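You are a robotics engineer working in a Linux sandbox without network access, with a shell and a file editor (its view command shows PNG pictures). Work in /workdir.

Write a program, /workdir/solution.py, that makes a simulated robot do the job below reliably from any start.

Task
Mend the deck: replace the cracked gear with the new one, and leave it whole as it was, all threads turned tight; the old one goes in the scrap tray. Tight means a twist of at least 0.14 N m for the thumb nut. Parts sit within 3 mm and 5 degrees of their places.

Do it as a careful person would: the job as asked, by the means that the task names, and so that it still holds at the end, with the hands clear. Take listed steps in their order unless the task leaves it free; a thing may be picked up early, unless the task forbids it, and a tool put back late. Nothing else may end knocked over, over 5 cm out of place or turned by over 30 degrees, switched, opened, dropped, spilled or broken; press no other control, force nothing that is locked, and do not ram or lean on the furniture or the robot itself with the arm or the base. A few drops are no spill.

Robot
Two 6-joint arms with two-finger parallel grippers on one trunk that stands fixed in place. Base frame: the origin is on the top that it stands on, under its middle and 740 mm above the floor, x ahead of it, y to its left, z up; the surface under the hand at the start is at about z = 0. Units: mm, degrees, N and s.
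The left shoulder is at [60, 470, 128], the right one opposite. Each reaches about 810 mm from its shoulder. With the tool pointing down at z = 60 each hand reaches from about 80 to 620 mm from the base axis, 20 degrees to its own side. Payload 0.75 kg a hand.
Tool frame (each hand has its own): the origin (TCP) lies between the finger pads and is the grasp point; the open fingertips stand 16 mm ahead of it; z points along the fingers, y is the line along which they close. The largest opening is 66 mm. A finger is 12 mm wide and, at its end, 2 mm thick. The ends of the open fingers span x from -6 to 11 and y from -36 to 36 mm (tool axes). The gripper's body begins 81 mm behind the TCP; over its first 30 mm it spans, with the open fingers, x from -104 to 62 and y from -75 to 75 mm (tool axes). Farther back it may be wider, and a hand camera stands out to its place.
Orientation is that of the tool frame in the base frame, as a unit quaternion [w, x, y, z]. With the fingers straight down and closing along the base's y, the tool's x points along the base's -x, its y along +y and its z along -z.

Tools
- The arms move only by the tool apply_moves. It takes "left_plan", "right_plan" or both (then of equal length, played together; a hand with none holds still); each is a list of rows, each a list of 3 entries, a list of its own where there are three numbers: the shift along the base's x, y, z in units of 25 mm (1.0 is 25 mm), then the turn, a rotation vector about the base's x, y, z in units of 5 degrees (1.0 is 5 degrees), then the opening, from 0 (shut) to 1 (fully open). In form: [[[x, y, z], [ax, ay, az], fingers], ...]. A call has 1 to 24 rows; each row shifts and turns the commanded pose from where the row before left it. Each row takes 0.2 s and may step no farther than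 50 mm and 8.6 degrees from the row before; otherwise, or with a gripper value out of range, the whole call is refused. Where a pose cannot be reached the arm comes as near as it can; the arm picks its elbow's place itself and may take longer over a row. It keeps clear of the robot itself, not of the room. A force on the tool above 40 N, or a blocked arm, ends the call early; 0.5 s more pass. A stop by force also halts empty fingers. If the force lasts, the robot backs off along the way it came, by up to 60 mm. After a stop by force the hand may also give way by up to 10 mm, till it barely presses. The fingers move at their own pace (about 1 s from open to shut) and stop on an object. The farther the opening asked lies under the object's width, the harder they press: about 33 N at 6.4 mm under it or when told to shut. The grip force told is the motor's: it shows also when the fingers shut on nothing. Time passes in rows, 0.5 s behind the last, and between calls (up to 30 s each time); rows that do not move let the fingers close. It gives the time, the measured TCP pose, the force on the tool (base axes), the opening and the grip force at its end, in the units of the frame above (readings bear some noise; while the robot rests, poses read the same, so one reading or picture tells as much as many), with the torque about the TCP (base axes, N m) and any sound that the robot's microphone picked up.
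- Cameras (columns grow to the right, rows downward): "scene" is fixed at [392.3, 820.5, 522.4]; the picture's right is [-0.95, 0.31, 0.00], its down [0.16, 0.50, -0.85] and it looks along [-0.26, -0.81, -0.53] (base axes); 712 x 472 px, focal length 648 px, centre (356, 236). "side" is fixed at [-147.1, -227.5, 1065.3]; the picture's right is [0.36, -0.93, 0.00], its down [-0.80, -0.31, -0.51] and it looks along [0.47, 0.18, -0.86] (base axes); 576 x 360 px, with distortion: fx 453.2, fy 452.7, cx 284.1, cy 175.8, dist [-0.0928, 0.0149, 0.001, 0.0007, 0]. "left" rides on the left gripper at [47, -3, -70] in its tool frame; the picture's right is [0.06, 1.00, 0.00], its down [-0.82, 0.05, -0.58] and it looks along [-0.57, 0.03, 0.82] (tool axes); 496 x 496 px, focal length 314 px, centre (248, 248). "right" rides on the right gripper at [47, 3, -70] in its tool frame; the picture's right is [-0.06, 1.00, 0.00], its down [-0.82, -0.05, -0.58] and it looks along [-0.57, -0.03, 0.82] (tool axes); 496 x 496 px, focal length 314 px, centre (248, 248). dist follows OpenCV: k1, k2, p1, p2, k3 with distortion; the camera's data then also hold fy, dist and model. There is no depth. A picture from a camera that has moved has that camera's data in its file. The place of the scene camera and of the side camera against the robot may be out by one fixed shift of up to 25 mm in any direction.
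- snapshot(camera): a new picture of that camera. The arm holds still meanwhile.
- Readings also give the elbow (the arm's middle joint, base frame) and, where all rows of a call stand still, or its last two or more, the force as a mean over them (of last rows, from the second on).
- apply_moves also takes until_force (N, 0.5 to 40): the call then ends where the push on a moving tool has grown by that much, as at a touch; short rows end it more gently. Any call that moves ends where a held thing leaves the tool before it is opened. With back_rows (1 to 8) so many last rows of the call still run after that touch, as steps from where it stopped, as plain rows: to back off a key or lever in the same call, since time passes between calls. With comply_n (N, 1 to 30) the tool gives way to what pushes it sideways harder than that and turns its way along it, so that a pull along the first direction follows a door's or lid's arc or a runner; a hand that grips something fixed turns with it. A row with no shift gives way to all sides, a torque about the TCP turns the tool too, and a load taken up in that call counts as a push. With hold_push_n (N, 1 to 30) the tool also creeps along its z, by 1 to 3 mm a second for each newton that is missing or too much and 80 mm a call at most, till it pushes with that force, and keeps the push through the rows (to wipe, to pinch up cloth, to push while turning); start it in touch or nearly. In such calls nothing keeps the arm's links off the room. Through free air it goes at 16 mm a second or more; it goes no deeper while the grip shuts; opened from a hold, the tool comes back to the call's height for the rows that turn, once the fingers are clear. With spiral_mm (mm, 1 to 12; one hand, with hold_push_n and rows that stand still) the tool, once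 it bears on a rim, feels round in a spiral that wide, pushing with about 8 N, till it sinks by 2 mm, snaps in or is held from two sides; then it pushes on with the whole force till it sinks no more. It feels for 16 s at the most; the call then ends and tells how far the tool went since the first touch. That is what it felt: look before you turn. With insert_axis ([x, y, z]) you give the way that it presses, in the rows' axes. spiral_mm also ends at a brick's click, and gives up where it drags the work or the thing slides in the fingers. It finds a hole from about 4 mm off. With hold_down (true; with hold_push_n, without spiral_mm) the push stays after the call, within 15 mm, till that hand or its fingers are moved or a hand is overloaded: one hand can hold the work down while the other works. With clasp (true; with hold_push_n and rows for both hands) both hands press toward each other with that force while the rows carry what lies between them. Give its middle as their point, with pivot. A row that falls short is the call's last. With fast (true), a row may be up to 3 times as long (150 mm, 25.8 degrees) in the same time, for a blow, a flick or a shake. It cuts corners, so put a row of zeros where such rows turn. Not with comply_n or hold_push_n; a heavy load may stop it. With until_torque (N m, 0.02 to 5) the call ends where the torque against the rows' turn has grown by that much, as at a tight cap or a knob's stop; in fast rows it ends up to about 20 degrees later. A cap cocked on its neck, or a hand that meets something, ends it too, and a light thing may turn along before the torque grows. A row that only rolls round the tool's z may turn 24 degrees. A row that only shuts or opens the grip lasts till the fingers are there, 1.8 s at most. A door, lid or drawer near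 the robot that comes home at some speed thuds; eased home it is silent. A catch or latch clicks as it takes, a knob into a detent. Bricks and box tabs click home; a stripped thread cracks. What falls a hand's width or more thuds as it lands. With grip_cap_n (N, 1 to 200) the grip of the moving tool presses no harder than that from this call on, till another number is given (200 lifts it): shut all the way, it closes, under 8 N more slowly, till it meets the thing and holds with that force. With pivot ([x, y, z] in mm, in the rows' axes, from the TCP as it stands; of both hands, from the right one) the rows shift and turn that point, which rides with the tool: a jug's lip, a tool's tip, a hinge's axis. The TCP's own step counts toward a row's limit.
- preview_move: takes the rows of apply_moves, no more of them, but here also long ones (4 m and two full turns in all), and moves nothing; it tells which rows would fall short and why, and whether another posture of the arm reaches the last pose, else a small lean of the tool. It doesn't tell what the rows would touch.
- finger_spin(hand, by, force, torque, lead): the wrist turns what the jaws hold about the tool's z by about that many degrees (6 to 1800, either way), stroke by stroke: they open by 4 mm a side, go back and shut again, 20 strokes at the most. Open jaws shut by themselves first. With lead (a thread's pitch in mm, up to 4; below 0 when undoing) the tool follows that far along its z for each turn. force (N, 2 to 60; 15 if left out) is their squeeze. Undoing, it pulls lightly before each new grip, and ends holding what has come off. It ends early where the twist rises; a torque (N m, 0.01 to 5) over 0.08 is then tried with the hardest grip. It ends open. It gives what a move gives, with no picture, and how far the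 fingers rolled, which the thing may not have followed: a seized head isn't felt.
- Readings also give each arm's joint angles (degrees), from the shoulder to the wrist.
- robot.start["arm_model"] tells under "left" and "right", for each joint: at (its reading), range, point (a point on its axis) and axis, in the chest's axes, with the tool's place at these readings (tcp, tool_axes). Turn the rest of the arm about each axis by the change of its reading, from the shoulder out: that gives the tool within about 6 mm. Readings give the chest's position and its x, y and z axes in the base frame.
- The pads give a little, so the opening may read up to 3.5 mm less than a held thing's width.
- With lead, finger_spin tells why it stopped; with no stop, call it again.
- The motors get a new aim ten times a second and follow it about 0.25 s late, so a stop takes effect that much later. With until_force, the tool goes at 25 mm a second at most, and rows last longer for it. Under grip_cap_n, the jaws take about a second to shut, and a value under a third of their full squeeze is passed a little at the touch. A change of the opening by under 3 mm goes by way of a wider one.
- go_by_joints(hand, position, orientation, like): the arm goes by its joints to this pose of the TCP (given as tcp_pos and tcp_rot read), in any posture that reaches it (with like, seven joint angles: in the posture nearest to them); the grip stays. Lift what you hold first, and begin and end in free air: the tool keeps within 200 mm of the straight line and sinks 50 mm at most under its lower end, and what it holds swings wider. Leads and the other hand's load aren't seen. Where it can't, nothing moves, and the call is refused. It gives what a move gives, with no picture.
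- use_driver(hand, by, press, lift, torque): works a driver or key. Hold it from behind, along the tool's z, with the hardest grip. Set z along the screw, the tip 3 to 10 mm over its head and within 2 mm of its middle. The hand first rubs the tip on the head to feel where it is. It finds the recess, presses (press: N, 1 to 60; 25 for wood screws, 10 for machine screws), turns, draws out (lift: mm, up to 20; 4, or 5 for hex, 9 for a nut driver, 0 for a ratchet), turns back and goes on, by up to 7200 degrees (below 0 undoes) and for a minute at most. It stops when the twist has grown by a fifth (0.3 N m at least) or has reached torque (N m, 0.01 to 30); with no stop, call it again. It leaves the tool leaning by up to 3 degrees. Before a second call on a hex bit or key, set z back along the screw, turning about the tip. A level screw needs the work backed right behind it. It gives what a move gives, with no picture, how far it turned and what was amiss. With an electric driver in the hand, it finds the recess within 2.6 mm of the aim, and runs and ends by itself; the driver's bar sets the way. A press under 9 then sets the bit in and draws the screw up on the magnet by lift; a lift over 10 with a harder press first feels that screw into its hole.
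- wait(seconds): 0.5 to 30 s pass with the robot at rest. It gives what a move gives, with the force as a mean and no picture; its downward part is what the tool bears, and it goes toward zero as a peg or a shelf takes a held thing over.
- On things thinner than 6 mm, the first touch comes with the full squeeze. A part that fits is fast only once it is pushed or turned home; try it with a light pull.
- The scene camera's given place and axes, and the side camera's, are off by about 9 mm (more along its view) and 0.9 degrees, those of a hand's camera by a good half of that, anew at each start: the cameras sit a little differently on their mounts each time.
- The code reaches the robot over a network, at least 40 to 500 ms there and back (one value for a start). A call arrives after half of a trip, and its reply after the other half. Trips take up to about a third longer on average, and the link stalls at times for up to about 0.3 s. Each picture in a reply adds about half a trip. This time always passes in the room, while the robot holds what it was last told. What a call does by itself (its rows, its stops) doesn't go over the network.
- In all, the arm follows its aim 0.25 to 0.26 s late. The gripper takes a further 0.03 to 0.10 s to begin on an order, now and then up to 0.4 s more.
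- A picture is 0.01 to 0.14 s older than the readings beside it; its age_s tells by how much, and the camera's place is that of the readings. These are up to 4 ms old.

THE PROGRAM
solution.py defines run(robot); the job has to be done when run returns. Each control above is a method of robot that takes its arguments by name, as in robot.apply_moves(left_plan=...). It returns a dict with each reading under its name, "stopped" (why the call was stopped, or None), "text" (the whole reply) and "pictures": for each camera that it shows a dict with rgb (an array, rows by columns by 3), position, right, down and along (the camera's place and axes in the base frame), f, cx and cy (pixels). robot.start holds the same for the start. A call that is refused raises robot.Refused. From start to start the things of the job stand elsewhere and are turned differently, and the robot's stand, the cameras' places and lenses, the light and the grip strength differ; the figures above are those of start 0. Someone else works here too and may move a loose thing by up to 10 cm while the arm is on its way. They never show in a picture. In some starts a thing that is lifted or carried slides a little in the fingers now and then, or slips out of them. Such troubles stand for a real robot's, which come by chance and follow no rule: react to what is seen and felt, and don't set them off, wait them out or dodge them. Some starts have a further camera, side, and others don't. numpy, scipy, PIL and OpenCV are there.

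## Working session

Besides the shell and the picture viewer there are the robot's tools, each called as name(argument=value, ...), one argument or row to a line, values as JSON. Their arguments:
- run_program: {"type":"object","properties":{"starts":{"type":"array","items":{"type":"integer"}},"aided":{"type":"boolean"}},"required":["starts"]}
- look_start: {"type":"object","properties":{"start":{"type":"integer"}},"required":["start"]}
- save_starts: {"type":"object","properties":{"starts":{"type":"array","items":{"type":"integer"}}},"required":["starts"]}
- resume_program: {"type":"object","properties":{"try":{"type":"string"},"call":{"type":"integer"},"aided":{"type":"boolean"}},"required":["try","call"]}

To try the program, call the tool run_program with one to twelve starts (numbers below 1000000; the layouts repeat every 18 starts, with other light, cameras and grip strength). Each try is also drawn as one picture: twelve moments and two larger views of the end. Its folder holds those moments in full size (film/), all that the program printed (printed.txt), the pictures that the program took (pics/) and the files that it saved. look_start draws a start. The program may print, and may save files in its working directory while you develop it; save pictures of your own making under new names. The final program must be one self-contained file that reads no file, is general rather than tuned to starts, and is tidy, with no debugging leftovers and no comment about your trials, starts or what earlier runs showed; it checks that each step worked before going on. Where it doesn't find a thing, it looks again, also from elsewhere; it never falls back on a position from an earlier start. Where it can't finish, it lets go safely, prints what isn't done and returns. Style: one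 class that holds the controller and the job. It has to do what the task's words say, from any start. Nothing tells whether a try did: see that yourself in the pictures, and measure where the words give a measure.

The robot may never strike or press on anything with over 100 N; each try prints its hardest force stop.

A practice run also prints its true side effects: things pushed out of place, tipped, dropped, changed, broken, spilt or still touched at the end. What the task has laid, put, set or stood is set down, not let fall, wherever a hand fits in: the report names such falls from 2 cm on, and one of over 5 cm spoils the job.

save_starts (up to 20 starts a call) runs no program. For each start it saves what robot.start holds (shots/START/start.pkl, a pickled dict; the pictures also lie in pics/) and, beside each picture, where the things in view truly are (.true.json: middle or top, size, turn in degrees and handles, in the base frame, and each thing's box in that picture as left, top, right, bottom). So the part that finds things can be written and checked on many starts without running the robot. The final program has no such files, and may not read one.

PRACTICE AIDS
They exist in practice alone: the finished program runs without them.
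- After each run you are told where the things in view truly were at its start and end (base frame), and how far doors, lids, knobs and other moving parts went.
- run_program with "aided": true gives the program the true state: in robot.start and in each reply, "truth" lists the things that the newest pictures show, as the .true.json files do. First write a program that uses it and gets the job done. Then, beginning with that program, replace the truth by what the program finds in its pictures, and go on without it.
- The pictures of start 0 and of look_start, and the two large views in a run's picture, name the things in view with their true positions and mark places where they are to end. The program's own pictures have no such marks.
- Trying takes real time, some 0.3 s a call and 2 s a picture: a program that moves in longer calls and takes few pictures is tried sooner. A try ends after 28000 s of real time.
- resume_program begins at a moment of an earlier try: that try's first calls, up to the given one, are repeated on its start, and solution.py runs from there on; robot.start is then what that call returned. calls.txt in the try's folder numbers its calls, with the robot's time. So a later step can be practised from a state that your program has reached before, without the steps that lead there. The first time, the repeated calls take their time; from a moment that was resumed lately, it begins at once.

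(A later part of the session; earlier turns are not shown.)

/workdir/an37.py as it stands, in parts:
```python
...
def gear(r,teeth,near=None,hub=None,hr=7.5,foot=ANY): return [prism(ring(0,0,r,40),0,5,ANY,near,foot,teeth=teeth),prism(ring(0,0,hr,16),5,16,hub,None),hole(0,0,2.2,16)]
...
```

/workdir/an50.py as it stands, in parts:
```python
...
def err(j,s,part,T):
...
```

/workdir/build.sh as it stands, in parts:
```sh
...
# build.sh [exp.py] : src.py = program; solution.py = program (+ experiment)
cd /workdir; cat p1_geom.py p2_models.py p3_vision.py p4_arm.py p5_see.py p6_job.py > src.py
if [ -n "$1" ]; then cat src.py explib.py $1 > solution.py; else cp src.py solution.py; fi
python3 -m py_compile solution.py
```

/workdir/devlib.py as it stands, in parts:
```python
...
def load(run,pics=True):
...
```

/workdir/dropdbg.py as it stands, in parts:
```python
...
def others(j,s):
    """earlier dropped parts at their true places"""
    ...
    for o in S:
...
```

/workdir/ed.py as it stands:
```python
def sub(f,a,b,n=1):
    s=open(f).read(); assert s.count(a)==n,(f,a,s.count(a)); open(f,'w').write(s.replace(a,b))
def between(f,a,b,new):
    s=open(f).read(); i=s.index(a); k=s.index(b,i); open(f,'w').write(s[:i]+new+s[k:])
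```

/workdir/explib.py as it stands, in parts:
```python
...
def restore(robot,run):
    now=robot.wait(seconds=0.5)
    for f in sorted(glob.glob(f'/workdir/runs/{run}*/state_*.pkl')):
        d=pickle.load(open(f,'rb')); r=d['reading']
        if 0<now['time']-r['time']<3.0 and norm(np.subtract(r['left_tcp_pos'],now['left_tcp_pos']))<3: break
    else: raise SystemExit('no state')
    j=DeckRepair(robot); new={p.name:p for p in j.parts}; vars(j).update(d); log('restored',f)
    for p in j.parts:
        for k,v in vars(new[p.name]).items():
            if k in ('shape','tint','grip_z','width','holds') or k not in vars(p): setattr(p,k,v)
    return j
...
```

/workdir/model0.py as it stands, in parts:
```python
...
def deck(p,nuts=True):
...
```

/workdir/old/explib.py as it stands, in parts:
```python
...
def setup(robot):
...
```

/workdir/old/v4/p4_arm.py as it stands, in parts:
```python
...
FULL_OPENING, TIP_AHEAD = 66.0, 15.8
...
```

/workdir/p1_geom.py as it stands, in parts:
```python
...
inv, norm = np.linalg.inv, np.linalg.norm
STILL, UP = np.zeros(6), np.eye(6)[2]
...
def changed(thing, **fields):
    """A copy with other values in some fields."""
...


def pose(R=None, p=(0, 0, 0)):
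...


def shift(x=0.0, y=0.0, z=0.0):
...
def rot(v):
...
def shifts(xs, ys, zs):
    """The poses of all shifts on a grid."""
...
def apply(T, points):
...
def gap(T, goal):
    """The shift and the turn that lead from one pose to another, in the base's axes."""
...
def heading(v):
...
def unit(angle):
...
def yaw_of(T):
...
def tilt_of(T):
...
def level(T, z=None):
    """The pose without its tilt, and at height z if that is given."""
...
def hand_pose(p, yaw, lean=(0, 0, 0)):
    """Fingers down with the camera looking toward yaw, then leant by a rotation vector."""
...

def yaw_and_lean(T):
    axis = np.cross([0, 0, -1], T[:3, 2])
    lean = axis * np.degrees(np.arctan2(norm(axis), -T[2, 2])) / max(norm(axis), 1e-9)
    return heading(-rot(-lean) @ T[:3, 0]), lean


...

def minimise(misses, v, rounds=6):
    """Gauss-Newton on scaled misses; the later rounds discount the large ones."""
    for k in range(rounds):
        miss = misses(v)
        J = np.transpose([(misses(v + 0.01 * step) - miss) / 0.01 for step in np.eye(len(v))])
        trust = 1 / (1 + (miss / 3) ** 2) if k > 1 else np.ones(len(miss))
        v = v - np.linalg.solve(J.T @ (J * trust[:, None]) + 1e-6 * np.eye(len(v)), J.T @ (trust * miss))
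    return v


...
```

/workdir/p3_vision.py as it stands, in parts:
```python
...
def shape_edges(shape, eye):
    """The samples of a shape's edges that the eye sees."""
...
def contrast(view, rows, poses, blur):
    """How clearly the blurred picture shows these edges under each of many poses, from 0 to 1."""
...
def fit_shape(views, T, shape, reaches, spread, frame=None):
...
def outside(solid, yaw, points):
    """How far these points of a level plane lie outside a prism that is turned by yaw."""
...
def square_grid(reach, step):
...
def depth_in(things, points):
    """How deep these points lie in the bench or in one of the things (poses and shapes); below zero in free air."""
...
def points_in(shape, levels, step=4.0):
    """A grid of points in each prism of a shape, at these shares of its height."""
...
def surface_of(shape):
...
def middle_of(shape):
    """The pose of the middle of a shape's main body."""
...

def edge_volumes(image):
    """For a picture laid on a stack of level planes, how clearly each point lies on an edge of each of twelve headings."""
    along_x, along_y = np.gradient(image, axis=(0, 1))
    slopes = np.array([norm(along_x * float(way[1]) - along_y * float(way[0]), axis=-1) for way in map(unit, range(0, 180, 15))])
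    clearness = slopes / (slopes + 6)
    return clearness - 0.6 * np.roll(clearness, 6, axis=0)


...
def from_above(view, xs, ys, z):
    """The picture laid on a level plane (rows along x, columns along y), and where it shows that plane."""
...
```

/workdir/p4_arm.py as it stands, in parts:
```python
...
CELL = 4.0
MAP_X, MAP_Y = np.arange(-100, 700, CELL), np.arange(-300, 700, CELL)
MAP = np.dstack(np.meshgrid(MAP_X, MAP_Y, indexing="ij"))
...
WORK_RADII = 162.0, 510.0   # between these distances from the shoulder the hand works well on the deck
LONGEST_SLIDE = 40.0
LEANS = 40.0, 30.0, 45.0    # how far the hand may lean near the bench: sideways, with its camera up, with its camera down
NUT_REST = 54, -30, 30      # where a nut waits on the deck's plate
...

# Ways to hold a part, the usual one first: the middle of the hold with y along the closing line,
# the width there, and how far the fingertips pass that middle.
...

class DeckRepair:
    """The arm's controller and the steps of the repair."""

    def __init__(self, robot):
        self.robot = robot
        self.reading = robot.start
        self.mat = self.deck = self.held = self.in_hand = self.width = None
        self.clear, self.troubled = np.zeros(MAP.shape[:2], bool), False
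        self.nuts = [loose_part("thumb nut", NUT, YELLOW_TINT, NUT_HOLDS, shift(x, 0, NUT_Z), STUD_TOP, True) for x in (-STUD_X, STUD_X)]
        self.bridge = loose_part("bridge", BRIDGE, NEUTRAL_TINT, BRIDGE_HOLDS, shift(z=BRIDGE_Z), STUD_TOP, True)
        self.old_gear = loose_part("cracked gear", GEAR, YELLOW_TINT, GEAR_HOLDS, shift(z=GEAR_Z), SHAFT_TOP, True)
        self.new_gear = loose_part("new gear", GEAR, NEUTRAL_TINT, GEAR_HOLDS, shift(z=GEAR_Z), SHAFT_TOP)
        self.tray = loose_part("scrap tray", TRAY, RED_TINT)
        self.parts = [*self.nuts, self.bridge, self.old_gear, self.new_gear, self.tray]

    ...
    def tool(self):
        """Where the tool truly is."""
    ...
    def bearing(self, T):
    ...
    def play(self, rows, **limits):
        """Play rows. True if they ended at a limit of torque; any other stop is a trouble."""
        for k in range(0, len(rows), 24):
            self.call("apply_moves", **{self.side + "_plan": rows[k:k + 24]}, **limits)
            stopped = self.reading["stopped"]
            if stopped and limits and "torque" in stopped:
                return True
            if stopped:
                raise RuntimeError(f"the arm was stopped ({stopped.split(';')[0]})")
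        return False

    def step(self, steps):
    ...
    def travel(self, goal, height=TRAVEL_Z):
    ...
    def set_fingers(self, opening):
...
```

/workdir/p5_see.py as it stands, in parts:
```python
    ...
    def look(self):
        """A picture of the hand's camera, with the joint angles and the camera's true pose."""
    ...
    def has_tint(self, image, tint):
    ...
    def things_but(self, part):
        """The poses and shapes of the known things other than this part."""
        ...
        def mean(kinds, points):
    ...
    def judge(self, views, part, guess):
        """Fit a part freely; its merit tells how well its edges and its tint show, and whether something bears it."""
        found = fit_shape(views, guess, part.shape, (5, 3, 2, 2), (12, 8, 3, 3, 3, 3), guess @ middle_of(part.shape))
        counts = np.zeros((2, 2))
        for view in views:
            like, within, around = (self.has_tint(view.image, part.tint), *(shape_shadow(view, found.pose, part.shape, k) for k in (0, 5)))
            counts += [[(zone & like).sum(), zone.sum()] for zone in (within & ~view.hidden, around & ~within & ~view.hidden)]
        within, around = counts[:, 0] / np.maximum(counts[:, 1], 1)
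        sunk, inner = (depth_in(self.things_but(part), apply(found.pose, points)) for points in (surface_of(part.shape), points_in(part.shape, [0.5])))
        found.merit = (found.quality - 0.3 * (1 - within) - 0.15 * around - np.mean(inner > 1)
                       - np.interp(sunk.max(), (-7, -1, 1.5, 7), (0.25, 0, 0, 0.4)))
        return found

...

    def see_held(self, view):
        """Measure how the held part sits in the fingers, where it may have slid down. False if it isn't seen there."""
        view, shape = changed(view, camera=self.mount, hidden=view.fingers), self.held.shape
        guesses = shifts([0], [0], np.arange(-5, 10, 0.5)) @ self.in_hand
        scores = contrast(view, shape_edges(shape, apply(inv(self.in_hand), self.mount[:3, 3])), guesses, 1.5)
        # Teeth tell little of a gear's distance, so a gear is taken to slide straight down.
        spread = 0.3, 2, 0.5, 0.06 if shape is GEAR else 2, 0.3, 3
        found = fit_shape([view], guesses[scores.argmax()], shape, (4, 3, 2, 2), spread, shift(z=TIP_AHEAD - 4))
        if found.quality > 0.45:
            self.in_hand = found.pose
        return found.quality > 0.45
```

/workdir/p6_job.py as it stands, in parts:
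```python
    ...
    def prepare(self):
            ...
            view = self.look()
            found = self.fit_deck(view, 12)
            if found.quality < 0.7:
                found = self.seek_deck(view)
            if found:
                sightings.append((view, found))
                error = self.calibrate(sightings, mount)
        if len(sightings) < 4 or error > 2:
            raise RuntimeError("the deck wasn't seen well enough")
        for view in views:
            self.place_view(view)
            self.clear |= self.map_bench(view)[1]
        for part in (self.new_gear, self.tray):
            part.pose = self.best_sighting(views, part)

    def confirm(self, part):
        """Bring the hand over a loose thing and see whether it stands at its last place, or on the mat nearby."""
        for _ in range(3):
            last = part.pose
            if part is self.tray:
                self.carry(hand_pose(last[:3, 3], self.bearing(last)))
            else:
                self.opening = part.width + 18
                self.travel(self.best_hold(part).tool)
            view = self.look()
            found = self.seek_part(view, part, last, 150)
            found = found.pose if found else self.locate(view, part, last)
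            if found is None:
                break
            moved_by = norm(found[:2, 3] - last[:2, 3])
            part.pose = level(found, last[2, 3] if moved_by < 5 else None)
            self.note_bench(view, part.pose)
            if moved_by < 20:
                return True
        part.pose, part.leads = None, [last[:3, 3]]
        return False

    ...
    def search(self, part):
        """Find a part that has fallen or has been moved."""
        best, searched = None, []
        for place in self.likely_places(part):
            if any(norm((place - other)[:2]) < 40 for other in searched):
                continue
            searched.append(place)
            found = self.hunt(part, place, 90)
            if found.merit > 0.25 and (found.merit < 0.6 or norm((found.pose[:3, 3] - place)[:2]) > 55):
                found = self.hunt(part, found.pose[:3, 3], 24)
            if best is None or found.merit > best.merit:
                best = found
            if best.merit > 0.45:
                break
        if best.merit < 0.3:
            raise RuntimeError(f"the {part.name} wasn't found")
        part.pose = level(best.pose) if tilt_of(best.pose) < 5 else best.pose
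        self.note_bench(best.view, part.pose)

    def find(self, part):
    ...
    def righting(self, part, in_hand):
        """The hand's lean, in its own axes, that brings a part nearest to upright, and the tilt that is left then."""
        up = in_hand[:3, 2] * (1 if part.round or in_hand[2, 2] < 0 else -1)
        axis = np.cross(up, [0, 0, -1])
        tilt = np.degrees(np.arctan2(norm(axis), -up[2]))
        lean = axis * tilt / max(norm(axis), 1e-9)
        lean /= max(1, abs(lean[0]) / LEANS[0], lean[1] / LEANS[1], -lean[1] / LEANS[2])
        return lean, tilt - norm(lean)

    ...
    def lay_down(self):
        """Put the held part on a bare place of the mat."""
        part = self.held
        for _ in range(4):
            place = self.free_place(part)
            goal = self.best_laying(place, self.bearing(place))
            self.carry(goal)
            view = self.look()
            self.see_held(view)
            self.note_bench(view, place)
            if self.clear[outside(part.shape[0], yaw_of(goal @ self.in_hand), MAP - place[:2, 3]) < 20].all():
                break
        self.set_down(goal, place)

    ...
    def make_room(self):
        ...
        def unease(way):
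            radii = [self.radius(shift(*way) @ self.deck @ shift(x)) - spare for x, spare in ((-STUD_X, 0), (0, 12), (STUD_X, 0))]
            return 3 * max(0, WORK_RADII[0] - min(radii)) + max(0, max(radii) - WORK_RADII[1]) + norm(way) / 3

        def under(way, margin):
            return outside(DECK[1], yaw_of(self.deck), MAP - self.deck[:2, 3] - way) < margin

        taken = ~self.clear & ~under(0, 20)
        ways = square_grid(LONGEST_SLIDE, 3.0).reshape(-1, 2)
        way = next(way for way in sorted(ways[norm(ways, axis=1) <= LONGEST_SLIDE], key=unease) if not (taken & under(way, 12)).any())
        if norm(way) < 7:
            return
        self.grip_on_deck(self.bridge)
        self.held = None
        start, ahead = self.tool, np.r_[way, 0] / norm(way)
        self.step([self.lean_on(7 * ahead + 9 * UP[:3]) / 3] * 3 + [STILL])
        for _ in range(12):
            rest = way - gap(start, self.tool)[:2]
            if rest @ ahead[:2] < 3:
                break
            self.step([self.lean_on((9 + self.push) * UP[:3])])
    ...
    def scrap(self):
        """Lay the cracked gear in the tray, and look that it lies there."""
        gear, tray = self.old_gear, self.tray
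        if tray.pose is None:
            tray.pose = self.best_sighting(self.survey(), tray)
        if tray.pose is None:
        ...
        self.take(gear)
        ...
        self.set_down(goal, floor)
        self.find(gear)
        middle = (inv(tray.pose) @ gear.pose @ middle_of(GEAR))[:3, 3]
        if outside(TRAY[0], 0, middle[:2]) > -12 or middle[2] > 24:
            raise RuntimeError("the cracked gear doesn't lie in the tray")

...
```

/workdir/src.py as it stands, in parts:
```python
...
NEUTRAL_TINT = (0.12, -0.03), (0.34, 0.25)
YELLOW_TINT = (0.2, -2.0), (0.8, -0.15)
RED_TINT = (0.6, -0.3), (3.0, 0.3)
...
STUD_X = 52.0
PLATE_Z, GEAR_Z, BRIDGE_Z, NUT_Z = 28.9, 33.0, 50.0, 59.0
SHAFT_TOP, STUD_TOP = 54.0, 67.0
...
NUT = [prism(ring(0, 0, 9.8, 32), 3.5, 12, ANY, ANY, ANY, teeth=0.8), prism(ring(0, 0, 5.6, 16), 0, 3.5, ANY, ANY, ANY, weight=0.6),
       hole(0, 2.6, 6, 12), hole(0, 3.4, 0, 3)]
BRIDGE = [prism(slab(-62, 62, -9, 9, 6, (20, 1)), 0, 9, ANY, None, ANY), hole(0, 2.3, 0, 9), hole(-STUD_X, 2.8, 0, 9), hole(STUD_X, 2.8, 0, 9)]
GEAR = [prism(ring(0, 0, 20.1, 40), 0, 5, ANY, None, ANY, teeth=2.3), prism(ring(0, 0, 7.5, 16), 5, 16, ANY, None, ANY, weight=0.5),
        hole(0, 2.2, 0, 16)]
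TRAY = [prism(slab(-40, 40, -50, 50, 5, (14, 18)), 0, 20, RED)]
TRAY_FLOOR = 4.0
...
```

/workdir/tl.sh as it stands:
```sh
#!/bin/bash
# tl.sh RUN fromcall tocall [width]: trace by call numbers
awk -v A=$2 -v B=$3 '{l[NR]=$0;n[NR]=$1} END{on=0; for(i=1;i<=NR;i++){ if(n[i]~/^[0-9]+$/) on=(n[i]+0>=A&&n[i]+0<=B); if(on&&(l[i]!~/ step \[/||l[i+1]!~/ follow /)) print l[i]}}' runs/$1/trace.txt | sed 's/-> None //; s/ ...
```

```bash
cd /workdir && python3 - <<'E'
from ed import *
# stable poses
sub('p3_vision.py','''def edge_volumes(image):''','''def at_rest(part, T):
    """The nearest pose in which a part can lie on a level floor by itself."""
    up, middle = T[2, :3], shift(*(T @ middle_of(part.shape))[:3, 3])
    way = heading(up) if part.round else np.copysign(90, up[1])
    own = max((rot(tilt * unit(way + 90))[:, 2] for tilt in part.tilts), key=lambda own: own @ up)
    return middle @ pose(rot(turn_between(T[:3, :3] @ own, UP[:3]))) @ inv(middle) @ T


def edge_volumes(image):''')
sub('p1_geom.py','''def yaw_and_lean(T):
    axis = np.cross([0, 0, -1], T[:3, 2])
    lean = axis * np.degrees(np.arctan2(norm(axis), -T[2, 2])) / max(norm(axis), 1e-9)
''','''def turn_between(a, b):
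    """The least turn that brings one direction to another, as a rotation vector."""
    axis = np.cross(a, b)
    return axis * np.degrees(np.arctan2(norm(axis), np.dot(a, b))) / max(norm(axis), 1e-9)


def yaw_and_lean(T):
    lean = turn_between(-UP[:3], T[:3, 2])
''')
sub('p6_job.py','''        axis = np.cross(up, [0, 0, -1])
        tilt = np.degrees(np.arctan2(norm(axis), -up[2]))
        lean = axis * tilt / max(norm(axis), 1e-9)
        lean /= max''','''        lean, tilt = turn_between(up, -UP[:3]), np.degrees(np.arccos(np.clip(-up[2], -1, 1)))
        lean /= max''')
sub('p5_see.py','''        sunk, inner = (depth_in(self.things_but(part), apply(found.pose, points)) for points in (surface_of(part.shape), points_in(part.shape, [0.5])))
        found.merit = (found.quality - 0.3 * (1 - within) - 0.15 * around - np.mean(inner > 1)
                       - np.interp(sunk.max(), (-7, -1, 1.5, 7), (0.25, 0, 0, 0.4)))
''','''        surface, core = apply(found.pose, surface_of(part.shape)), apply(found.pose, points_in(part.shape, [0.5]))
        things, rest = self.things_but(part), at_rest(part, found.pose)
        sunk = depth_in(things, surface)
        found.merit = (found.quality - 0.3 * (1 - within) - 0.15 * around - np.mean(depth_in(things, core) > 1)
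                       - np.interp(sunk.max(), (-7, -1, 1.5, 7), (0.25, 0, 0, 0.4)))
        alone = (sunk[surface[:, 2] > 5] < -3).all()
        if norm(gap(found.pose, rest)[3:]) < (16 if alone else 5):
            found.pose = rest
        elif alone:
            found.merit -= 0.12
''')
sub('p6_job.py','part.pose = level(best.pose) if tilt_of(best.pose) < 5 else best.pose','part.pose = best.pose')
between('p4_arm.py','# Ways to hold a part','class DeckRepair','''# The kinds of things. holds: ways to hold one, the usual one first, each as the middle of the hold with y along the
# closing line, the width there, and how far the fingertips pass that middle. tilts: how it can lie by itself.
NUT_KIND = dict(shape=NUT, round=True, tilts=(0, 45, 90, 180), holds=[(shift(z=7.75), 18.8, 7.05)])
GEAR_KIND = dict(shape=GEAR, round=True, tilts=(0, 139, 180), holds=[(shift(z=10.5), 13.7, 4.8), (shift(z=2.5), 39.5, 6.0)])
BRIDGE_KIND = dict(shape=BRIDGE, round=False, tilts=(0, 90, 180),
                   holds=[(pose(rot([roll, 0, 0]), (x, 0, 4.5)), width, depth)
                          for x in (0, -22, 22) for roll, width, depth in ((0, 17.3, 3.8), (90, 8.5, 1.0))])


def deck_part(name, kind, tint, seat, entry, fitted=True):
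    """A part of the deck.

    seat is its place on the deck, and entry the height at which its foot meets the pin that leads it there.
    pose tells where it lies loose; while that isn't known, leads are the places where it may be.
    """
    middle, width, depth = kind["holds"][0]
    return SimpleNamespace(name=name, tint=tint, seat=seat, entry=entry, fitted=fitted, pose=None, leads=[],
                           width=width, grip_z=middle[2, 3] - depth + TIP_AHEAD, **kind)


''')
between('p4_arm.py','        self.nuts = [','        self.parts = [','''        self.nuts = [deck_part("thumb nut", NUT_KIND, YELLOW_TINT, shift(x, 0, NUT_Z), STUD_TOP) for x in (-STUD_X, STUD_X)]
        self.bridge = deck_part("bridge", BRIDGE_KIND, NEUTRAL_TINT, shift(z=BRIDGE_Z), STUD_TOP)
        self.old_gear = deck_part("cracked gear", GEAR_KIND, YELLOW_TINT, shift(z=GEAR_Z), SHAFT_TOP)
        self.new_gear = deck_part("new gear", GEAR_KIND, NEUTRAL_TINT, shift(z=GEAR_Z), SHAFT_TOP, fitted=False)
        self.tray = SimpleNamespace(name="scrap tray", shape=TRAY, tint=RED_TINT, round=False, fitted=False, pose=None)
''')
sub('explib.py',"'grip_z','width','holds')","'grip_z','width','holds','tilts')")
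# see_held
between('p5_see.py','    def see_held(self','        return found.quality > 0.45','''    def see_held(self, view):
        """Measure how the held part sits in the fingers, where it may have slid down or swung. False if it isn't seen there."""
        view, shape, pads = changed(view, camera=self.mount, hidden=view.fingers), self.held.shape, shift(z=TIP_AHEAD - 4)
        edges, slides = shape_edges(shape, apply(inv(self.in_hand), self.mount[:3, 3])), shifts([0], [0], np.arange(-5, 10, 0.5))
        for swings in [0], range(-45, 46, 3):
            guesses = np.vstack([slides @ pads @ pose(rot([0, swing, 0])) @ inv(pads) @ self.in_hand for swing in swings])
            found = fit_shape([view], guesses[contrast(view, edges, guesses, 1.5).argmax()], shape, (4, 3, 2, 2),
                              (0.3, 2, 0.5, 0.06 if shape is GEAR else 2, 0.3, 3), pads)
            if found.quality > 0.45:
                # Teeth tell little of a gear's distance: it is fitted as if it had slid straight down, and half of that is believed.
                back = (self.in_hand[2, 3] - found.pose[2, 3]) / 2 if shape is GEAR else 0
                self.in_hand = along_sight(found.pose, self.mount, back)
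                return True
''')
sub('p5_see.py','        return found.quality > 0.45','        return False')
sub('p1_geom.py','''def minimise(''','''def along_sight(T, camera, dz):
    """The pose shifted along the camera's line of sight so that its z changes by dz."""
    sight = T[:3, 3] - camera[:3, 3]
    return shift(*sight * dz / sight[2]) @ T


def minimise(''')
sub('p6_job.py','''        for _ in range(3):
            rest = self.tool[2, 3] - goal[2, 3]
            if rest > 1 and self.push < 4:
                self.step([-rest / 2 * UP] * 2 + [STILL])
        self.set_fingers(0)
''','''        for _ in range(4):
            rest = self.tool[2, 3] - goal[2, 3]
            if self.push > 5:   # the fingertips are down already, so the part lies higher than it seemed
                place = along_sight(place, self.tool @ self.mount, rest + 0.7)
            if rest < 1 or self.push > 5:
                break
            self.step([-min(rest, 3) / 2 * UP] * 2 + [STILL])
        self.set_fingers(0)
''')
# tray check
sub('p6_job.py','''        self.find(gear)
        middle = (inv(tray.pose) @ gear.pose @ middle_of(GEAR))[:3, 3]
        if outside(TRAY[0], 0, middle[:2]) > -12 or middle[2] > 24:
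            raise''','''        self.travel(hand_pose(floor[:3, 3], self.bearing(floor)))
        image, seen = from_above(self.look(), MAP_X, MAP_Y, TRAY_FLOOR + GEAR[0].z1)
        within = seen & (outside(TRAY[0], yaw_of(floor), MAP - floor[:2, 3]) < -4)
        if (within & self.has_tint(image, gear.tint)).sum() * CELL ** 2 < GEAR[0].size ** 2:
            raise''')
# slide limit
sub('p6_job.py','''        ways = square_grid(LONGEST_SLIDE, 3.0).reshape(-1, 2)
        way = next(way for way in sorted(ways[norm(ways, axis=1) <= LONGEST_SLIDE], key=unease) if not (taken & under(way, 12)).any())
''','''        ways = square_grid(LONGEST_SLIDE, 3.0).reshape(-1, 2)
        ends = (self.deck[:3, 3] - self.deck_home - CREEP * unit(self.bearing(self.deck)))[:2] + ways
        ways = ways[np.maximum(norm(ways, axis=1), norm(ends, axis=1)) <= LONGEST_SLIDE]
        way = next((way for way in sorted(ways, key=unease) if not (taken & under(way, 12)).any()), STILL[:2])
''')
sub('p4_arm.py','LONGEST_SLIDE = 40.0\n','LONGEST_SLIDE = 42.0        # how far the deck may end from its first place\nCREEP = 18.0                # how far the work on the nuts may draw it toward the shoulder\n')
sub('p4_arm.py','self.mat = self.deck = self.held','self.mat = self.deck = self.deck_home = self.held')
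sub('p6_job.py','''            raise RuntimeError("the deck wasn't seen well enough")
''','''            raise RuntimeError("the deck wasn't seen well enough")
        self.deck_home = self.deck[:3, 3]
''')
E
./build.sh exp13.py; cat > an62.py <<'E'
from an50 import *
res={**pickle.load(open('rough0.pkl','rb')),**pickle.load(open('rough1.pkl','rb'))}
new={p.name:p for p in DeckRepair(SimpleNamespace(start=None)).parts}
o=''
for s in S:
    if (s['name'],'H') not in res: continue
    j,part,H,C=setup(s); others(j,s); part.tilts=new[part.name].tilts
    F=[f for f in res[s['name'],'H'] if f.err[0]<6 and abs(f.err[1])<16]
    if not F: continue
    f=max(F,key=lambda f:f.quality); T=f.pose; rest=at_rest(part,T); sf=apply(T,surface_of(part.shape)); sunk=depth_in(j.things_but(part),sf)
    alone=(sunk[sf[:,2]>5]<-3).all(); off=norm(gap(T,rest)[3:])
    o+='%s %s t%.0f e%.0f off%.0f->%.0f | '%(part.name[:2],'alone' if alone else 'prop',tilt_of(T),f.err[1],off,tilt_of(rest))
print(o)
E
python3 an62.py
```

```text
th prop t1 e1 off1->0 | th prop t179 e-1 off1->180 | th prop t179 e-1 off1->180 | th prop t179 e-1 off1->180 | th prop t179 e-1 off1->180 | br alone t0 e0 off0->0 | cr prop t153 e1 off14->139 | ne prop t133 e1 off6->139 | th prop t177 e-3 off3->180 | ne prop t23 e2 off23->0 | th prop t4 e4 off4->0 | th prop t1 e1 off1->0 | br alone t3 e3 off3->0 | ne prop t138 e0 off1->139 | th prop t136 e0 off44->180 | br prop t3 e0 off3->0 | cr prop t4 e1 off4->0 | ne alone t8 e8 off8->0 | th prop t92 e2 off2->90 | br prop t2 e2 off2->0 | cr prop t158 e-1 off19->139 | ne prop t1 e1 off1->0 | th prop t1 e1 off1->0 | th prop t180 e-0 off0->180 | br prop t22 e0 off22->0 | cr prop t173 e-1 off7->180 | ne prop t176 e0 off4->180 | th prop t1 e1 off1->0 | ne alone t177 e-3 off3->180 | th prop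 t179 e-1 off1->180 | th prop t91 e1 off1->90 | ne prop t175 e-5 off5->180 | th prop t179 e-1 off1->180 | th alone t179 e-1 off1->180 | ne prop t15 e1 off15->0 | th prop t1 e1 off1->0 | ne prop t15 e1 off15->0 | 
```

```bash
cd /workdir && sed -i "s/o+='%s %s t%.0f e%.0f off%.0f->%.0f | '%(part.name\[:2\],'alone' if alone else 'prop',tilt_of(T),f.err\[1\],off,tilt_of(rest))/o+='%s %s t%.0f z%.0f d%.0f| '%(part.name[:2],'A' if alone else 'p',tilt_of(T),sf[:,2].min(),sunk[sf[:,2]>5].max()) if sf[:,2].min()<15 else ''/" an62.py && python3 an62.py
```

```text
br A t0 z0 d-9| cr p t153 z-1 d1| br A t3 z0 d-7| ne p t138 z-1 d-3| ne A t8 z-1 d-5| br p t22 z-1 d2| ne A t177 z-2 d-9| th A t179 z4 d-10| 
```

run_program(
  starts=[42,60,39,54,51,37,38,43],
  aided=true,
)

```text
start 42: the program ran to its end; ended at 712 s after 427 calls; force stops 0; side effects: none; picture: runs/030_start42/film.png
truly, at the start (base frame, mm): tape deck middle [406.0, 32.0, 34.0], turned -113.0 degrees; reel hub middle [429.0, 45.0, 41.0], turned -113.0 degrees; reel hub middle [413.0, 6.0, 41.0], turned -113.0 degrees; gear middle [364.0, 222.0, 8.0], turned 120.0 degrees; gear bridge middle [393.0, 37.0, 55.0], turned -113.0 degrees; thumb nut middle [413.0, 85.0, 65.0], turned -113.0 degrees; thumb nut middle [373.0, -11.0, 65.0], turned -113.0 degrees; cracked gear middle [393.0, 37.0, 41.0], turned -113.0 degrees; scrap tray top [198.0, 27.0, 4.0], turned -74.0 degrees; top frame middle [346.0, -265.0, 13.0], turned -92.0 degrees; scrap tray middle [198.0, 27.0, 10.0], turned -74.0 degrees; leaflet middle [631.0, 85.0, 133.0], turned -91.0 degrees; switch board middle [346.0, -385.0, 6.0], turned -87.0 degrees; leaflet middle [615.0, -405.0, 133.0], turned -90.0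 degrees
truly, at the end (base frame, mm): tape deck middle [387.0, 53.0, 34.0], turned -114.0 degrees; reel hub middle [410.0, 66.0, 41.0], turned -114.0 degrees; reel hub middle [394.0, 28.0, 41.0], turned -114.0 degrees; gear middle [374.0, 59.0, 41.0], turned 141.0 degrees; gear bridge middle [375.0, 60.0, 54.0], turned 66.0 degrees; thumb nut middle [395.0, 107.0, 65.0], turned 34.0 degrees; thumb nut middle [354.0, 11.0, 65.0], turned 35.0 degrees; cracked gear middle [198.0, 30.0, 12.0], turned -163.0 degrees; scrap tray top [198.0, 27.0, 4.0], turned -74.0 degrees; scrap tray middle [198.0, 27.0, 10.0], turned -74.0 degrees; leaflet middle [631.0, 85.0, 133.0], turned -91.0 degrees; keypad case middle [346.0, -510.0, 13.0], turned -90.0 degrees; switch board middle [346.0, -385.0, 6.0], turned -87.0 degrees; top frame middle [346.0, -265.0, 13.0], turned -92.0 degrees; leaflet middle [615.0, -405.0, 133.0], turned -90.0 degrees
The deck is mended.

start 60: the program ran to its end; ended at 916 s after 460 calls; force stops 0; side effects: none; picture: runs/030_start60/film.png
truly, at the start (base frame, mm): tape deck middle [406.0, 32.0, 34.0], turned -113.0 degrees; reel hub middle [429.0, 45.0, 41.0], turned -113.0 degrees; reel hub middle [413.0, 6.0, 41.0], turned -113.0 degrees; gear middle [364.0, 222.0, 8.0], turned 120.0 degrees; gear bridge middle [393.0, 37.0, 55.0], turned -113.0 degrees; thumb nut middle [413.0, 85.0, 65.0], turned -113.0 degrees; thumb nut middle [373.0, -11.0, 65.0], turned -113.0 degrees; cracked gear middle [393.0, 37.0, 41.0], turned -113.0 degrees; scrap tray top [198.0, 27.0, 4.0], turned -74.0 degrees; top frame middle [346.0, -265.0, 13.0], turned -92.0 degrees; scrap tray middle [198.0, 27.0, 10.0], turned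 -74.0 degrees; leaflet middle [631.0, 85.0, 133.0], turned -91.0 degrees; switch board middle [346.0, -385.0, 6.0], turned -87.0 degrees; leaflet middle [615.0, -405.0, 133.0], turned -90.0 degrees; keypad case middle [346.0, -510.0, 13.0], turned -90.0 degrees
truly, at the end (base frame, mm): tape deck middle [390.0, 51.0, 34.0], turned -115.0 degrees; reel hub middle [414.0, 64.0, 41.0], turned -115.0 degrees; reel hub middle [396.0, 26.0, 41.0], turned -115.0 degrees; gear middle [378.0, 57.0, 41.0], turned 133.0 degrees; gear bridge middle [377.0, 57.0, 54.0], turned 65.0 degrees; thumb nut middle [399.0, 104.0, 65.0], turned 38.0 degrees; thumb nut middle [356.0, 10.0, 65.0], turned 23.0 degrees; cracked gear middle [197.0, 31.0, 12.0], turned -163.0 degrees; scrap tray top [198.0, 27.0, 4.0], turned -74.0 degrees; scrap tray middle [198.0, 27.0, 10.0], turned -74.0 degrees; leaflet middle [631.0, 85.0, 133.0], turned -91.0 degrees; keypad case middle [346.0, -510.0, 13.0], turned -90.0 degrees; switch board middle [346.0, -385.0, 6.0], turned -87.0 degrees; top frame middle [346.0, -265.0, 13.0], turned -92.0 degrees; leaflet middle [615.0, -405.0, 133.0], turned -90.0 degrees
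The deck is mended.

start 39: the program ran to its end; ended at 705 s after 420 calls; force stops 0; side effects: none; picture: runs/030_start39/film.png
truly, at the start (base frame, mm): tape deck middle [198.0, 75.0, 34.0], turned -108.0 degrees; reel hub middle [220.0, 90.0, 41.0], turned -108.0 degrees; reel hub middle [206.0, 50.0, 41.0], turned -108.0 degrees; gear middle [403.0, 110.0, 8.0], turned 114.0 degrees; gear bridge middle [185.0, 80.0, 55.0], turned -108.0 degrees; thumb nut middle [201.0, 129.0, 65.0], turned -108.0 degrees; thumb nut middle [168.0, 30.0, 65.0], turned -108.0 degrees; cracked gear middle [185.0, 80.0, 41.0], turned -108.0 degrees; scrap tray top [392.0, -32.0, 4.0], turned 3.0 degrees; scrap tray middle [392.0, -32.0, 10.0], turned 3.0 degrees; leaflet middle [602.0, 61.0, 133.0], turned -98.0 degrees; top frame middle [346.0, -265.0, 13.0], turned -92.0 degrees; switch board middle [346.0, -385.0, 6.0], turned -87.0 degrees
truly, at the end (base frame, mm): tape deck middle [193.0, 89.0, 34.0], turned -109.0 degrees; reel hub middle [214.0, 104.0, 41.0], turned -109.0 degrees; reel hub middle [201.0, 64.0, 41.0], turned -109.0 degrees; gear middle [180.0, 93.0, 41.0], turned 165.0 degrees; gear bridge middle [179.0, 94.0, 54.0], turned -108.0 degrees; thumb nut middle [196.0, 143.0, 65.0], turned 39.0 degrees; thumb nut middle [163.0, 44.0, 65.0], turned 37.0 degrees; cracked gear middle [393.0, -30.0, 12.0], turned -161.0 degrees; scrap tray top [392.0, -32.0, 4.0], turned 3.0 degrees; scrap tray middle [392.0, -32.0, 10.0], turned 3.0 degrees; keypad case middle [346.0, -510.0, 13.0], turned -90.0 degrees; switch board middle [346.0, -385.0, 6.0], turned -87.0 degrees; top frame middle [346.0, -265.0, 13.0], turned -92.0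 degrees; leaflet middle [615.0, -405.0, 133.0], turned -90.0 degrees; leaflet middle [602.0, 61.0, 133.0], turned -98.0 degrees
The deck is mended.

start 54: the program ran to its end; ended at 829 s after 416 calls; force stops 0; side effects: none; picture: runs/030_start54/film.png
truly, at the start (base frame, mm): tape deck middle [109.0, 300.0, 34.0], turned -86.0 degrees; reel hub middle [124.0, 322.0, 41.0], turned -86.0 degrees; reel hub middle [126.0, 280.0, 41.0], turned -86.0 degrees; gear middle [361.0, 340.0, 8.0], turned 158.0 degrees; gear bridge middle [95.0, 299.0, 55.0], turned -86.0 degrees; thumb nut middle [91.0, 351.0, 65.0], turned -86.0 degrees; thumb nut middle [99.0, 247.0, 65.0], turned -86.0 degrees; cracked gear middle [95.0, 299.0, 41.0], turned -86.0 degrees; scrap tray top [144.0, 92.0, 4.0], turned 124.0 degrees; keypad case middle [246.0, -360.0, 13.0], turned -90.0 degrees; leaflet middle [515.0, -255.0, 133.0], turned -90.0 degrees; switch board middle [246.0, -235.0, 6.0], turned -87.0 degrees; leaflet middle [509.0, 228.0, 133.0], turned -90.0 degrees; top frame middle [246.0, -115.0, 13.0], turned -92.0 degrees; scrap tray middle [144.0, 92.0, 10.0], turned 124.0 degrees
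truly, at the end (base frame, mm): tape deck middle [118.0, 273.0, 34.0], turned -86.0 degrees; reel hub middle [132.0, 295.0, 41.0], turned -86.0 degrees; reel hub middle [135.0, 253.0, 41.0], turned -86.0 degrees; gear middle [104.0, 272.0, 41.0], turned -16.0 degrees; gear bridge middle [104.0, 272.0, 54.0], turned -86.0 degrees; thumb nut middle [100.0, 324.0, 65.0], turned -158.0 degrees; thumb nut middle [107.0, 220.0, 65.0], turned 72.0 degrees; cracked gear middle [143.0, 90.0, 12.0], turned -167.0 degrees; scrap tray top [144.0, 92.0, 4.0], turned 124.0 degrees; scrap tray middle [144.0, 92.0, 10.0], turned 124.0 degrees; keypad case middle [246.0, -360.0, 13.0], turned -90.0 degrees; leaflet middle [515.0, -255.0, 133.0], turned -90.0 degrees; switch board middle [246.0, -235.0, 6.0], turned -87.0 degrees; leaflet middle [509.0, 228.0, 133.0], turned -90.0 degrees; top frame middle [246.0, -115.0, 13.0], turned -92.0 degrees
The deck is mended.

start 51: the program ran to its end; ended at 794 s after 384 calls; force stops 0; side effects: none; picture: runs/030_start51/film.png
truly, at the start (base frame, mm): tape deck middle [163.0, 256.0, 34.0], turned -73.0 degrees; reel hub middle [172.0, 281.0, 41.0], turned -73.0 degrees; reel hub middle [185.0, 241.0, 41.0], turned -73.0 degrees; gear middle [348.0, 295.0, 8.0], turned 177.0 degrees; gear bridge middle [150.0, 252.0, 55.0], turned -73.0 degrees; thumb nut middle [134.0, 302.0, 65.0], turned -73.0 degrees; thumb nut middle [165.0, 202.0, 65.0], turned -73.0 degrees; cracked gear middle [150.0, 252.0, 41.0], turned -73.0 degrees; scrap tray top [344.0, 198.0, 4.0], turned -101.0 degrees; leaflet middle [529.0, 349.0, 133.0], turned -90.0 degrees; keypad case middle [246.0, -310.0, 13.0], turned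 -90.0 degrees; leaflet middle [515.0, -205.0, 133.0], turned -90.0 degrees; scrap tray middle [344.0, 198.0, 10.0], turned -101.0 degrees; switch board middle [246.0, -185.0, 6.0], turned -87.0 degrees
truly, at the end (base frame, mm): tape deck middle [155.0, 265.0, 34.0], turned -75.0 degrees; reel hub middle [166.0, 289.0, 41.0], turned -75.0 degrees; reel hub middle [176.0, 248.0, 41.0], turned -75.0 degrees; gear middle [142.0, 261.0, 41.0], turned -84.0 degrees; gear bridge middle [142.0, 261.0, 54.0], turned -75.0 degrees; thumb nut middle [129.0, 312.0, 65.0], turned 79.0 degrees; thumb nut middle [155.0, 211.0, 65.0], turned 78.0 degrees; cracked gear middle [344.0, 199.0, 12.0], turned -149.0 degrees; scrap tray top [344.0, 198.0, 4.0], turned -101.0 degrees; scrap tray middle [344.0, 198.0, 10.0], turned -101.0 degrees; keypad case middle [246.0, -310.0, 13.0], turned -90.0 degrees; leaflet middle [515.0, -205.0, 133.0], turned -90.0 degrees; top frame middle [246.0, -65.0, 13.0], turned -92.0 degrees; switch board middle [246.0, -185.0, 6.0], turned -87.0 degrees; leaflet middle [529.0, 349.0, 133.0], turned -90.0 degrees
Trouble: the bridge was lost from sight.
The deck is mended.

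start 37: the program ran to its end; ended at 853 s after 412 calls; force stops 0; side effects: none; picture: runs/030_start37/film.png
truly, at the start (base frame, mm): tape deck middle [214.0, 112.0, 34.0], turned -95.0 degrees; reel hub middle [232.0, 132.0, 41.0], turned -95.0 degrees; reel hub middle [228.0, 90.0, 41.0], turned -95.0 degrees; gear middle [357.0, 209.0, 8.0], turned 46.0 degrees; gear bridge middle [200.0, 114.0, 55.0], turned -95.0 degrees; thumb nut middle [205.0, 165.0, 65.0], turned -95.0 degrees; thumb nut middle [195.0, 62.0, 65.0], turned -95.0 degrees; cracked gear middle [200.0, 114.0, 41.0], turned -95.0 degrees; scrap tray top [300.0, -100.0, 4.0], turned 159.0 degrees; scrap tray middle [300.0, -100.0, 10.0], turned 159.0 degrees; leaflet middle [571.0, 50.0, 133.0], turned -88.0 degrees; top frame middle [296.0, -315.0, 13.0], turned -92.0 degrees; ball top middle [244.0, 710.0, 23.0], turned 90.0 degrees
truly, at the end (base frame, mm): tape deck middle [207.0, 124.0, 34.0], turned -96.0 degrees; reel hub middle [225.0, 143.0, 41.0], turned -96.0 degrees; reel hub middle [221.0, 101.0, 41.0], turned -96.0 degrees; gear middle [193.0, 125.0, 41.0], turned 92.0 degrees; gear bridge middle [193.0, 125.0, 54.0], turned -95.0 degrees; thumb nut middle [198.0, 177.0, 65.0], turned 57.0 degrees; thumb nut middle [188.0, 73.0, 65.0], turned 53.0 degrees; cracked gear middle [300.0, -99.0, 12.0], turned -158.0 degrees; scrap tray top [300.0, -100.0, 4.0], turned 159.0 degrees; scrap tray middle [300.0, -100.0, 10.0], turned 159.0 degrees; switch board middle [296.0, -435.0, 6.0], turned -87.0 degrees; keypad case middle [296.0, -560.0, 13.0], turned -90.0 degrees; top frame middle [296.0, -315.0, 13.0], turned -92.0 degrees; leaflet middle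 [565.0, -455.0, 133.0], turned -90.0 degrees; leaflet middle [571.0, 50.0, 133.0], turned -88.0 degrees
Trouble: the bridge was lost from sight.
The deck is mended.

start 38: the program ran to its end; ended at 697 s after 363 calls; force stops 0; side effects: none; picture: runs/030_start38/film.png
truly, at the start (base frame, mm): tape deck middle [73.0, 222.0, 34.0], turned -38.0 degrees; reel hub middle [66.0, 248.0, 41.0], turned -38.0 degrees; reel hub middle [100.0, 222.0, 41.0], turned -38.0 degrees; gear middle [223.0, 315.0, 8.0], turned -5.0 degrees; gear bridge middle [65.0, 211.0, 55.0], turned -38.0 degrees; thumb nut middle [23.0, 243.0, 65.0], turned -38.0 degrees; thumb nut middle [106.0, 180.0, 65.0], turned -38.0 degrees; cracked gear middle [65.0, 211.0, 41.0], turned -38.0 degrees; scrap tray top [251.0, 150.0, 4.0], turned 164.0 degrees; leaflet middle [465.0, -255.0, 133.0], turned -90.0 degrees; leaflet middle [440.0, 278.0, 133.0], turned -89.0 degrees; keypad case middle [196.0, -360.0, 13.0], turned -90.0 degrees; switch board middle [196.0, -235.0, 6.0], turned -87.0 degrees; scrap tray middle [251.0, 150.0, 10.0], turned 164.0 degrees; top frame middle [196.0, -115.0, 13.0], turned -92.0 degrees
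truly, at the end (base frame, mm): tape deck middle [75.0, 233.0, 34.0], turned -37.0 degrees; reel hub middle [68.0, 258.0, 41.0], turned -37.0 degrees; reel hub middle [102.0, 233.0, 41.0], turned -37.0 degrees; gear middle [67.0, 222.0, 41.0], turned 92.0 degrees; gear bridge middle [67.0, 222.0, 54.0], turned -37.0 degrees; thumb nut middle [26.0, 253.0, 65.0], turned 120.0 degrees; thumb nut middle [108.0, 190.0, 65.0], turned 112.0 degrees; cracked gear middle [247.0, 149.0, 12.0], turned -148.0 degrees; scrap tray top [251.0, 150.0, 4.0], turned 164.0 degrees; scrap tray middle [251.0, 150.0, 10.0], turned 164.0 degrees; leaflet middle [465.0, -255.0, 133.0], turned -90.0 degrees; keypad case middle [196.0, -360.0, 13.0], turned -90.0 degrees; leaflet middle [440.0, 278.0, 133.0], turned -89.0 degrees; switch board middle [196.0, -235.0, 6.0], turned -87.0 degrees; top frame middle [196.0, -115.0, 13.0], turned -92.0 degrees
The deck is mended.

start 43: the program ran to its end; ended at 977 s after 507 calls; force stops 0; side effects: none; picture: runs/030_start43/film.png
truly, at the start (base frame, mm): tape deck middle [234.0, 82.0, 34.0], turned -63.0 degrees; reel hub middle [239.0, 108.0, 41.0], turned -63.0 degrees; reel hub middle [258.0, 70.0, 41.0], turned -63.0 degrees; gear middle [400.0, 104.0, 8.0], turned 10.0 degrees; gear bridge middle [222.0, 76.0, 55.0], turned -63.0 degrees; thumb nut middle [198.0, 122.0, 65.0], turned -63.0 degrees; thumb nut middle [246.0, 29.0, 65.0], turned -63.0 degrees; cracked gear middle [222.0, 76.0, 41.0], turned -63.0 degrees; scrap tray top [277.0, 253.0, 4.0], turned 79.0 degrees; top frame middle [296.0, -215.0, 13.0], turned -92.0 degrees; scrap tray middle [277.0, 253.0, 10.0], turned 79.0 degrees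; leaflet middle [565.0, 140.0, 133.0], turned -90.0 degrees; switch board middle [296.0, -335.0, 6.0], turned -87.0 degrees
truly, at the end (base frame, mm): tape deck middle [227.0, 90.0, 34.0], turned -66.0 degrees; reel hub middle [233.0, 116.0, 41.0], turned -66.0 degrees; reel hub middle [250.0, 77.0, 41.0], turned -66.0 degrees; gear middle [214.0, 85.0, 41.0], turned 127.0 degrees; gear bridge middle [215.0, 84.0, 54.0], turned -66.0 degrees; thumb nut middle [194.0, 132.0, 65.0], turned 82.0 degrees; thumb nut middle [235.0, 37.0, 65.0], turned 85.0 degrees; cracked gear middle [276.0, 254.0, 12.0], turned -135.0 degrees; scrap tray top [277.0, 253.0, 4.0], turned 79.0 degrees; scrap tray middle [277.0, 253.0, 10.0], turned 79.0 degrees; keypad case middle [296.0, -460.0, 13.0], turned -90.0 degrees; switch board middle [296.0, -335.0, 6.0], turned -87.0 degrees; top frame middle [296.0, -215.0, 13.0], turned -92.0 degrees; leaflet middle [565.0, 140.0, 133.0], turned -90.0 degrees; leaflet middle [565.0, -355.0, 133.0], turned -90.0 degrees
Trouble: the new gear doesn't sit in its place.
Trouble: the new gear doesn't sit in its place.
The deck is mended.
```

```bash
cd /workdir && grep -n "checkpoint" runs/030_start43/trace.txt | cut -d' ' -f3,5 | tr '\n' ' '; echo; ./tl.sh 030_start43 205 345 175 | grep "hunt\|seek_part\|locate\|grip\|see_held\|foot\|on_seat\|release\|easiest\|set_down" | head -70 | sed 's/Tz[^ ]* //'
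```

```text
s01 24 s02 25 s03 78 s04 131 s05 153 s06 177 t01 206 t02 338 s07 345 s08 371 s09 435 s10 503 t03 504 
 205 t387 locate ns new gear [220.38 76.07 33.32 0.04 0.01 -63.8 ] [6] 
 205 t387 on_seat new gear -> False [('gear', [221.0, 77.0, 41.0], 129.0, 0), ('gear bridge', [123.0, 204.0, 5.0], -76.0, 0), ('cracked gear', [276.0, 254.0, 12.0], -135.0, 0)
 212 t399 locate ns new gear [220.31 75.99 33.19 0.02 0.01 -63.82] [6] 
 212 t399 on_seat new gear -> False [('gear', [221.0, 77.0, 41.0], 129.0, 0), ('gear bridge', [123.0, 204.0, 5.0], -76.0, 0), ('cracked gear', [276.0, 254.0, 12.0], -135.0, 0)
 220 t412 hunt new gear [399.58 100.75 -0.73] 90 -> q0.37 n77 merit 0.05 at [469.4 63.23 17.81] tilt 121 [('gear', [221.0, 77.0, 41.0], 129.0, 0)]
 228 t432 hunt new gear [232.88 82.18 0. ] 90 -> q0.49 n127 merit 0.32 at [219.15 76.9 40.8 ] tilt 9 [('gear', [221.0, 77.0, 41.0], 129.0, 0)]
 236 t452 hunt new gear [220.1 76.09 32.9 ] 24 -> q0.59 n154 merit 0.40 at [220.09 76.63 39.09] tilt 0 [('gear', [221.0, 77.0, 41.0], 129.0, 0)]
 259 t492 hunt new gear [133.83 163.94 0. ] 90 -> q0.72 n83 merit 0.37 at [220. 76.32 32.88] tilt 173 [('gear', [221.0, 77.0, 41.0], 129.0, 0)]
 267 t511 hunt new gear [220.96 75.98 40.81] 24 -> q0.47 n118 merit 0.31 at [219.37 77.8 40.04] tilt 11 [('gear', [221.0, 77.0, 41.0], 129.0, 0)]
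 275 t530 hunt new gear [148.04 503.58 0. ] 90 -> q0.26 n54 merit 0.01 at [109.91 550.5 17.99] tilt 101 [('gear', [221.0, 77.0, 41.0], 129.0, 0)]
 283 t553 hunt new gear [113.8 242.14 0. ] 90 -> q0.42 n54 merit 0.17 at [201.81 174.23 36.46] tilt 120 [('gear', [221.0, 77.0, 41.0], 129.0, 0)]
 291 t574 hunt new gear [ 97.69 384.69 0. ] 90 -> q0.30 n65 merit 0.03 at [112.91 417.05 19.43] tilt 101 [('gear', [221.0, 77.0, 41.0], 129.0, 0)]
 299 t595 hunt new gear [147.94 436.95 0. ] 90 -> q0.26 n52 merit 0.03 at [145.76 426.89 17.82] tilt 108 [('gear', [221.0, 77.0, 41.0], 129.0, 0)]
 307 t616 hunt new gear [276.98 251.86 2.83] 90 -> q0.40 n83 merit 0.19 at [237.42 167.15 47.24] tilt 103 [('gear', [221.0, 77.0, 41.0], 129.0, 0)]
 307 t616 easiest new gear [4320] -> ns cost 0.0 w 13.7 at [221.91 77.48 52.59] yaw 25 lean [-0. 0. -0.]
 311 t633 locate ns new gear [220.09 76.63 31.09 -0. 0. 0.2 ] -> [221.13 76.29 31. 0.01 -0.01 0.16] 
 313 t635 locate ns new gear [221.13 76.29 31. 0.01 -0.01 0.16] -> [222.31 76.76 30.33 0.01 -0.01 0.36] 
 319 t644 grip new gear [222.31 76.76 30.33 0.01 -0.01 0.36] [224.12 77.61 51.83 25.21] 13.70 [ -4.01 0.01 -20.88 0.27 0.02 -0. ] F[0.0, 0.9, 7.5] w13.7
 322 t648 see_held ns -> True [ -4.65 -0.11 -21.79 0.26 1.26 0.01]
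 324 t649 see_held ns -> True [ -4.81 -0.09 -21.91 0.26 1.91 0.01]
 325 t651 step [5] [223.71 77.93 80.72] foot 58.67 F[0.3, 0.0, 1.4] w13.7
 326 t653 step [5] [223.9 77.4 78.48] foot 56.42 F[-0.5, -1.1, 1.0] w13.7
 327 t654 step [5] [224. 77.09 78.68] foot 56.63 F[-0.2, 0.1, 0.8] w13.7
 328 t656 step [5] [223.33 78.37 77.96] foot 55.90 F[0.7, 0.6, 1.1] w13.7
 329 t658 step [5] [223.51 78.26 78.71] foot 56.65 F[-0.1, 0.0, 0.4] w13.7
 330 t660 step [5] [224.3 77.75 78.29] foot 56.23 F[-0.5, -0.6, 1.0] w13.7
 331 t662 step [10] [223.97 78.52 68.74] foot 46.67 F[1.5, -4.9, 2.4] w13.7
 332 t664 step [3] [224.3 78.11 64.87] foot 42.80 F[0.5, -0.1, 1.1] w13.7
 333 t665 step [4] [224.23 78.13 57.16] foot 35.10 F[-1.0, 0.4, 1.1] w13.7
 334 t666 step [4] [224.26 78.15 54.48] foot 32.42 F[0.1, 0.6, 7.8] w13.7
 335 t668 release 
 337 t670 locate ns new gear [220.25 76.29 33.15 -0. -0.05 -63.8 ] [6] 
 337 t670 on_seat new gear -> False [('gear', [221.0, 78.0, 41.0], 130.0, 0), ('gear bridge', [123.0, 204.0, 5.0], -76.0, 0), ('cracked gear', [276.0, 254.0, 12.0], -135.0, 0)
 344 t682 locate ns new gear [220.4 75.87 33.44 0. -0.01 -63.81] [6] -> [220.27 76.19 32.81 -0.01 -0. -63.8 ] 
 344 t682 on_seat new gear -> True [('gear', [221.0, 78.0, 41.0], 130.0, 0), ('gear bridge', [123.0, 204.0, 5.0], -76.0, 0), ('cracked gear', [276.0, 254.0, 12.0], -135.0, 0)]
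 345 t683 easiest bridge [540] -> ns cost 0.0 w 17.3 at [123.58 202.02 15.9 ] yaw -77 lean [ 0. 0. -0.]
```

```bash
cd /workdir && CROP=100,0,400,260 python3 pic.py 030_start43 1.5 3 205 337 344; grep -h "locate ns new gear.*\[6\]" runs/02[89]*/trace.txt runs/030*/trace.txt | wc -l
```

```text
128 128
22
```

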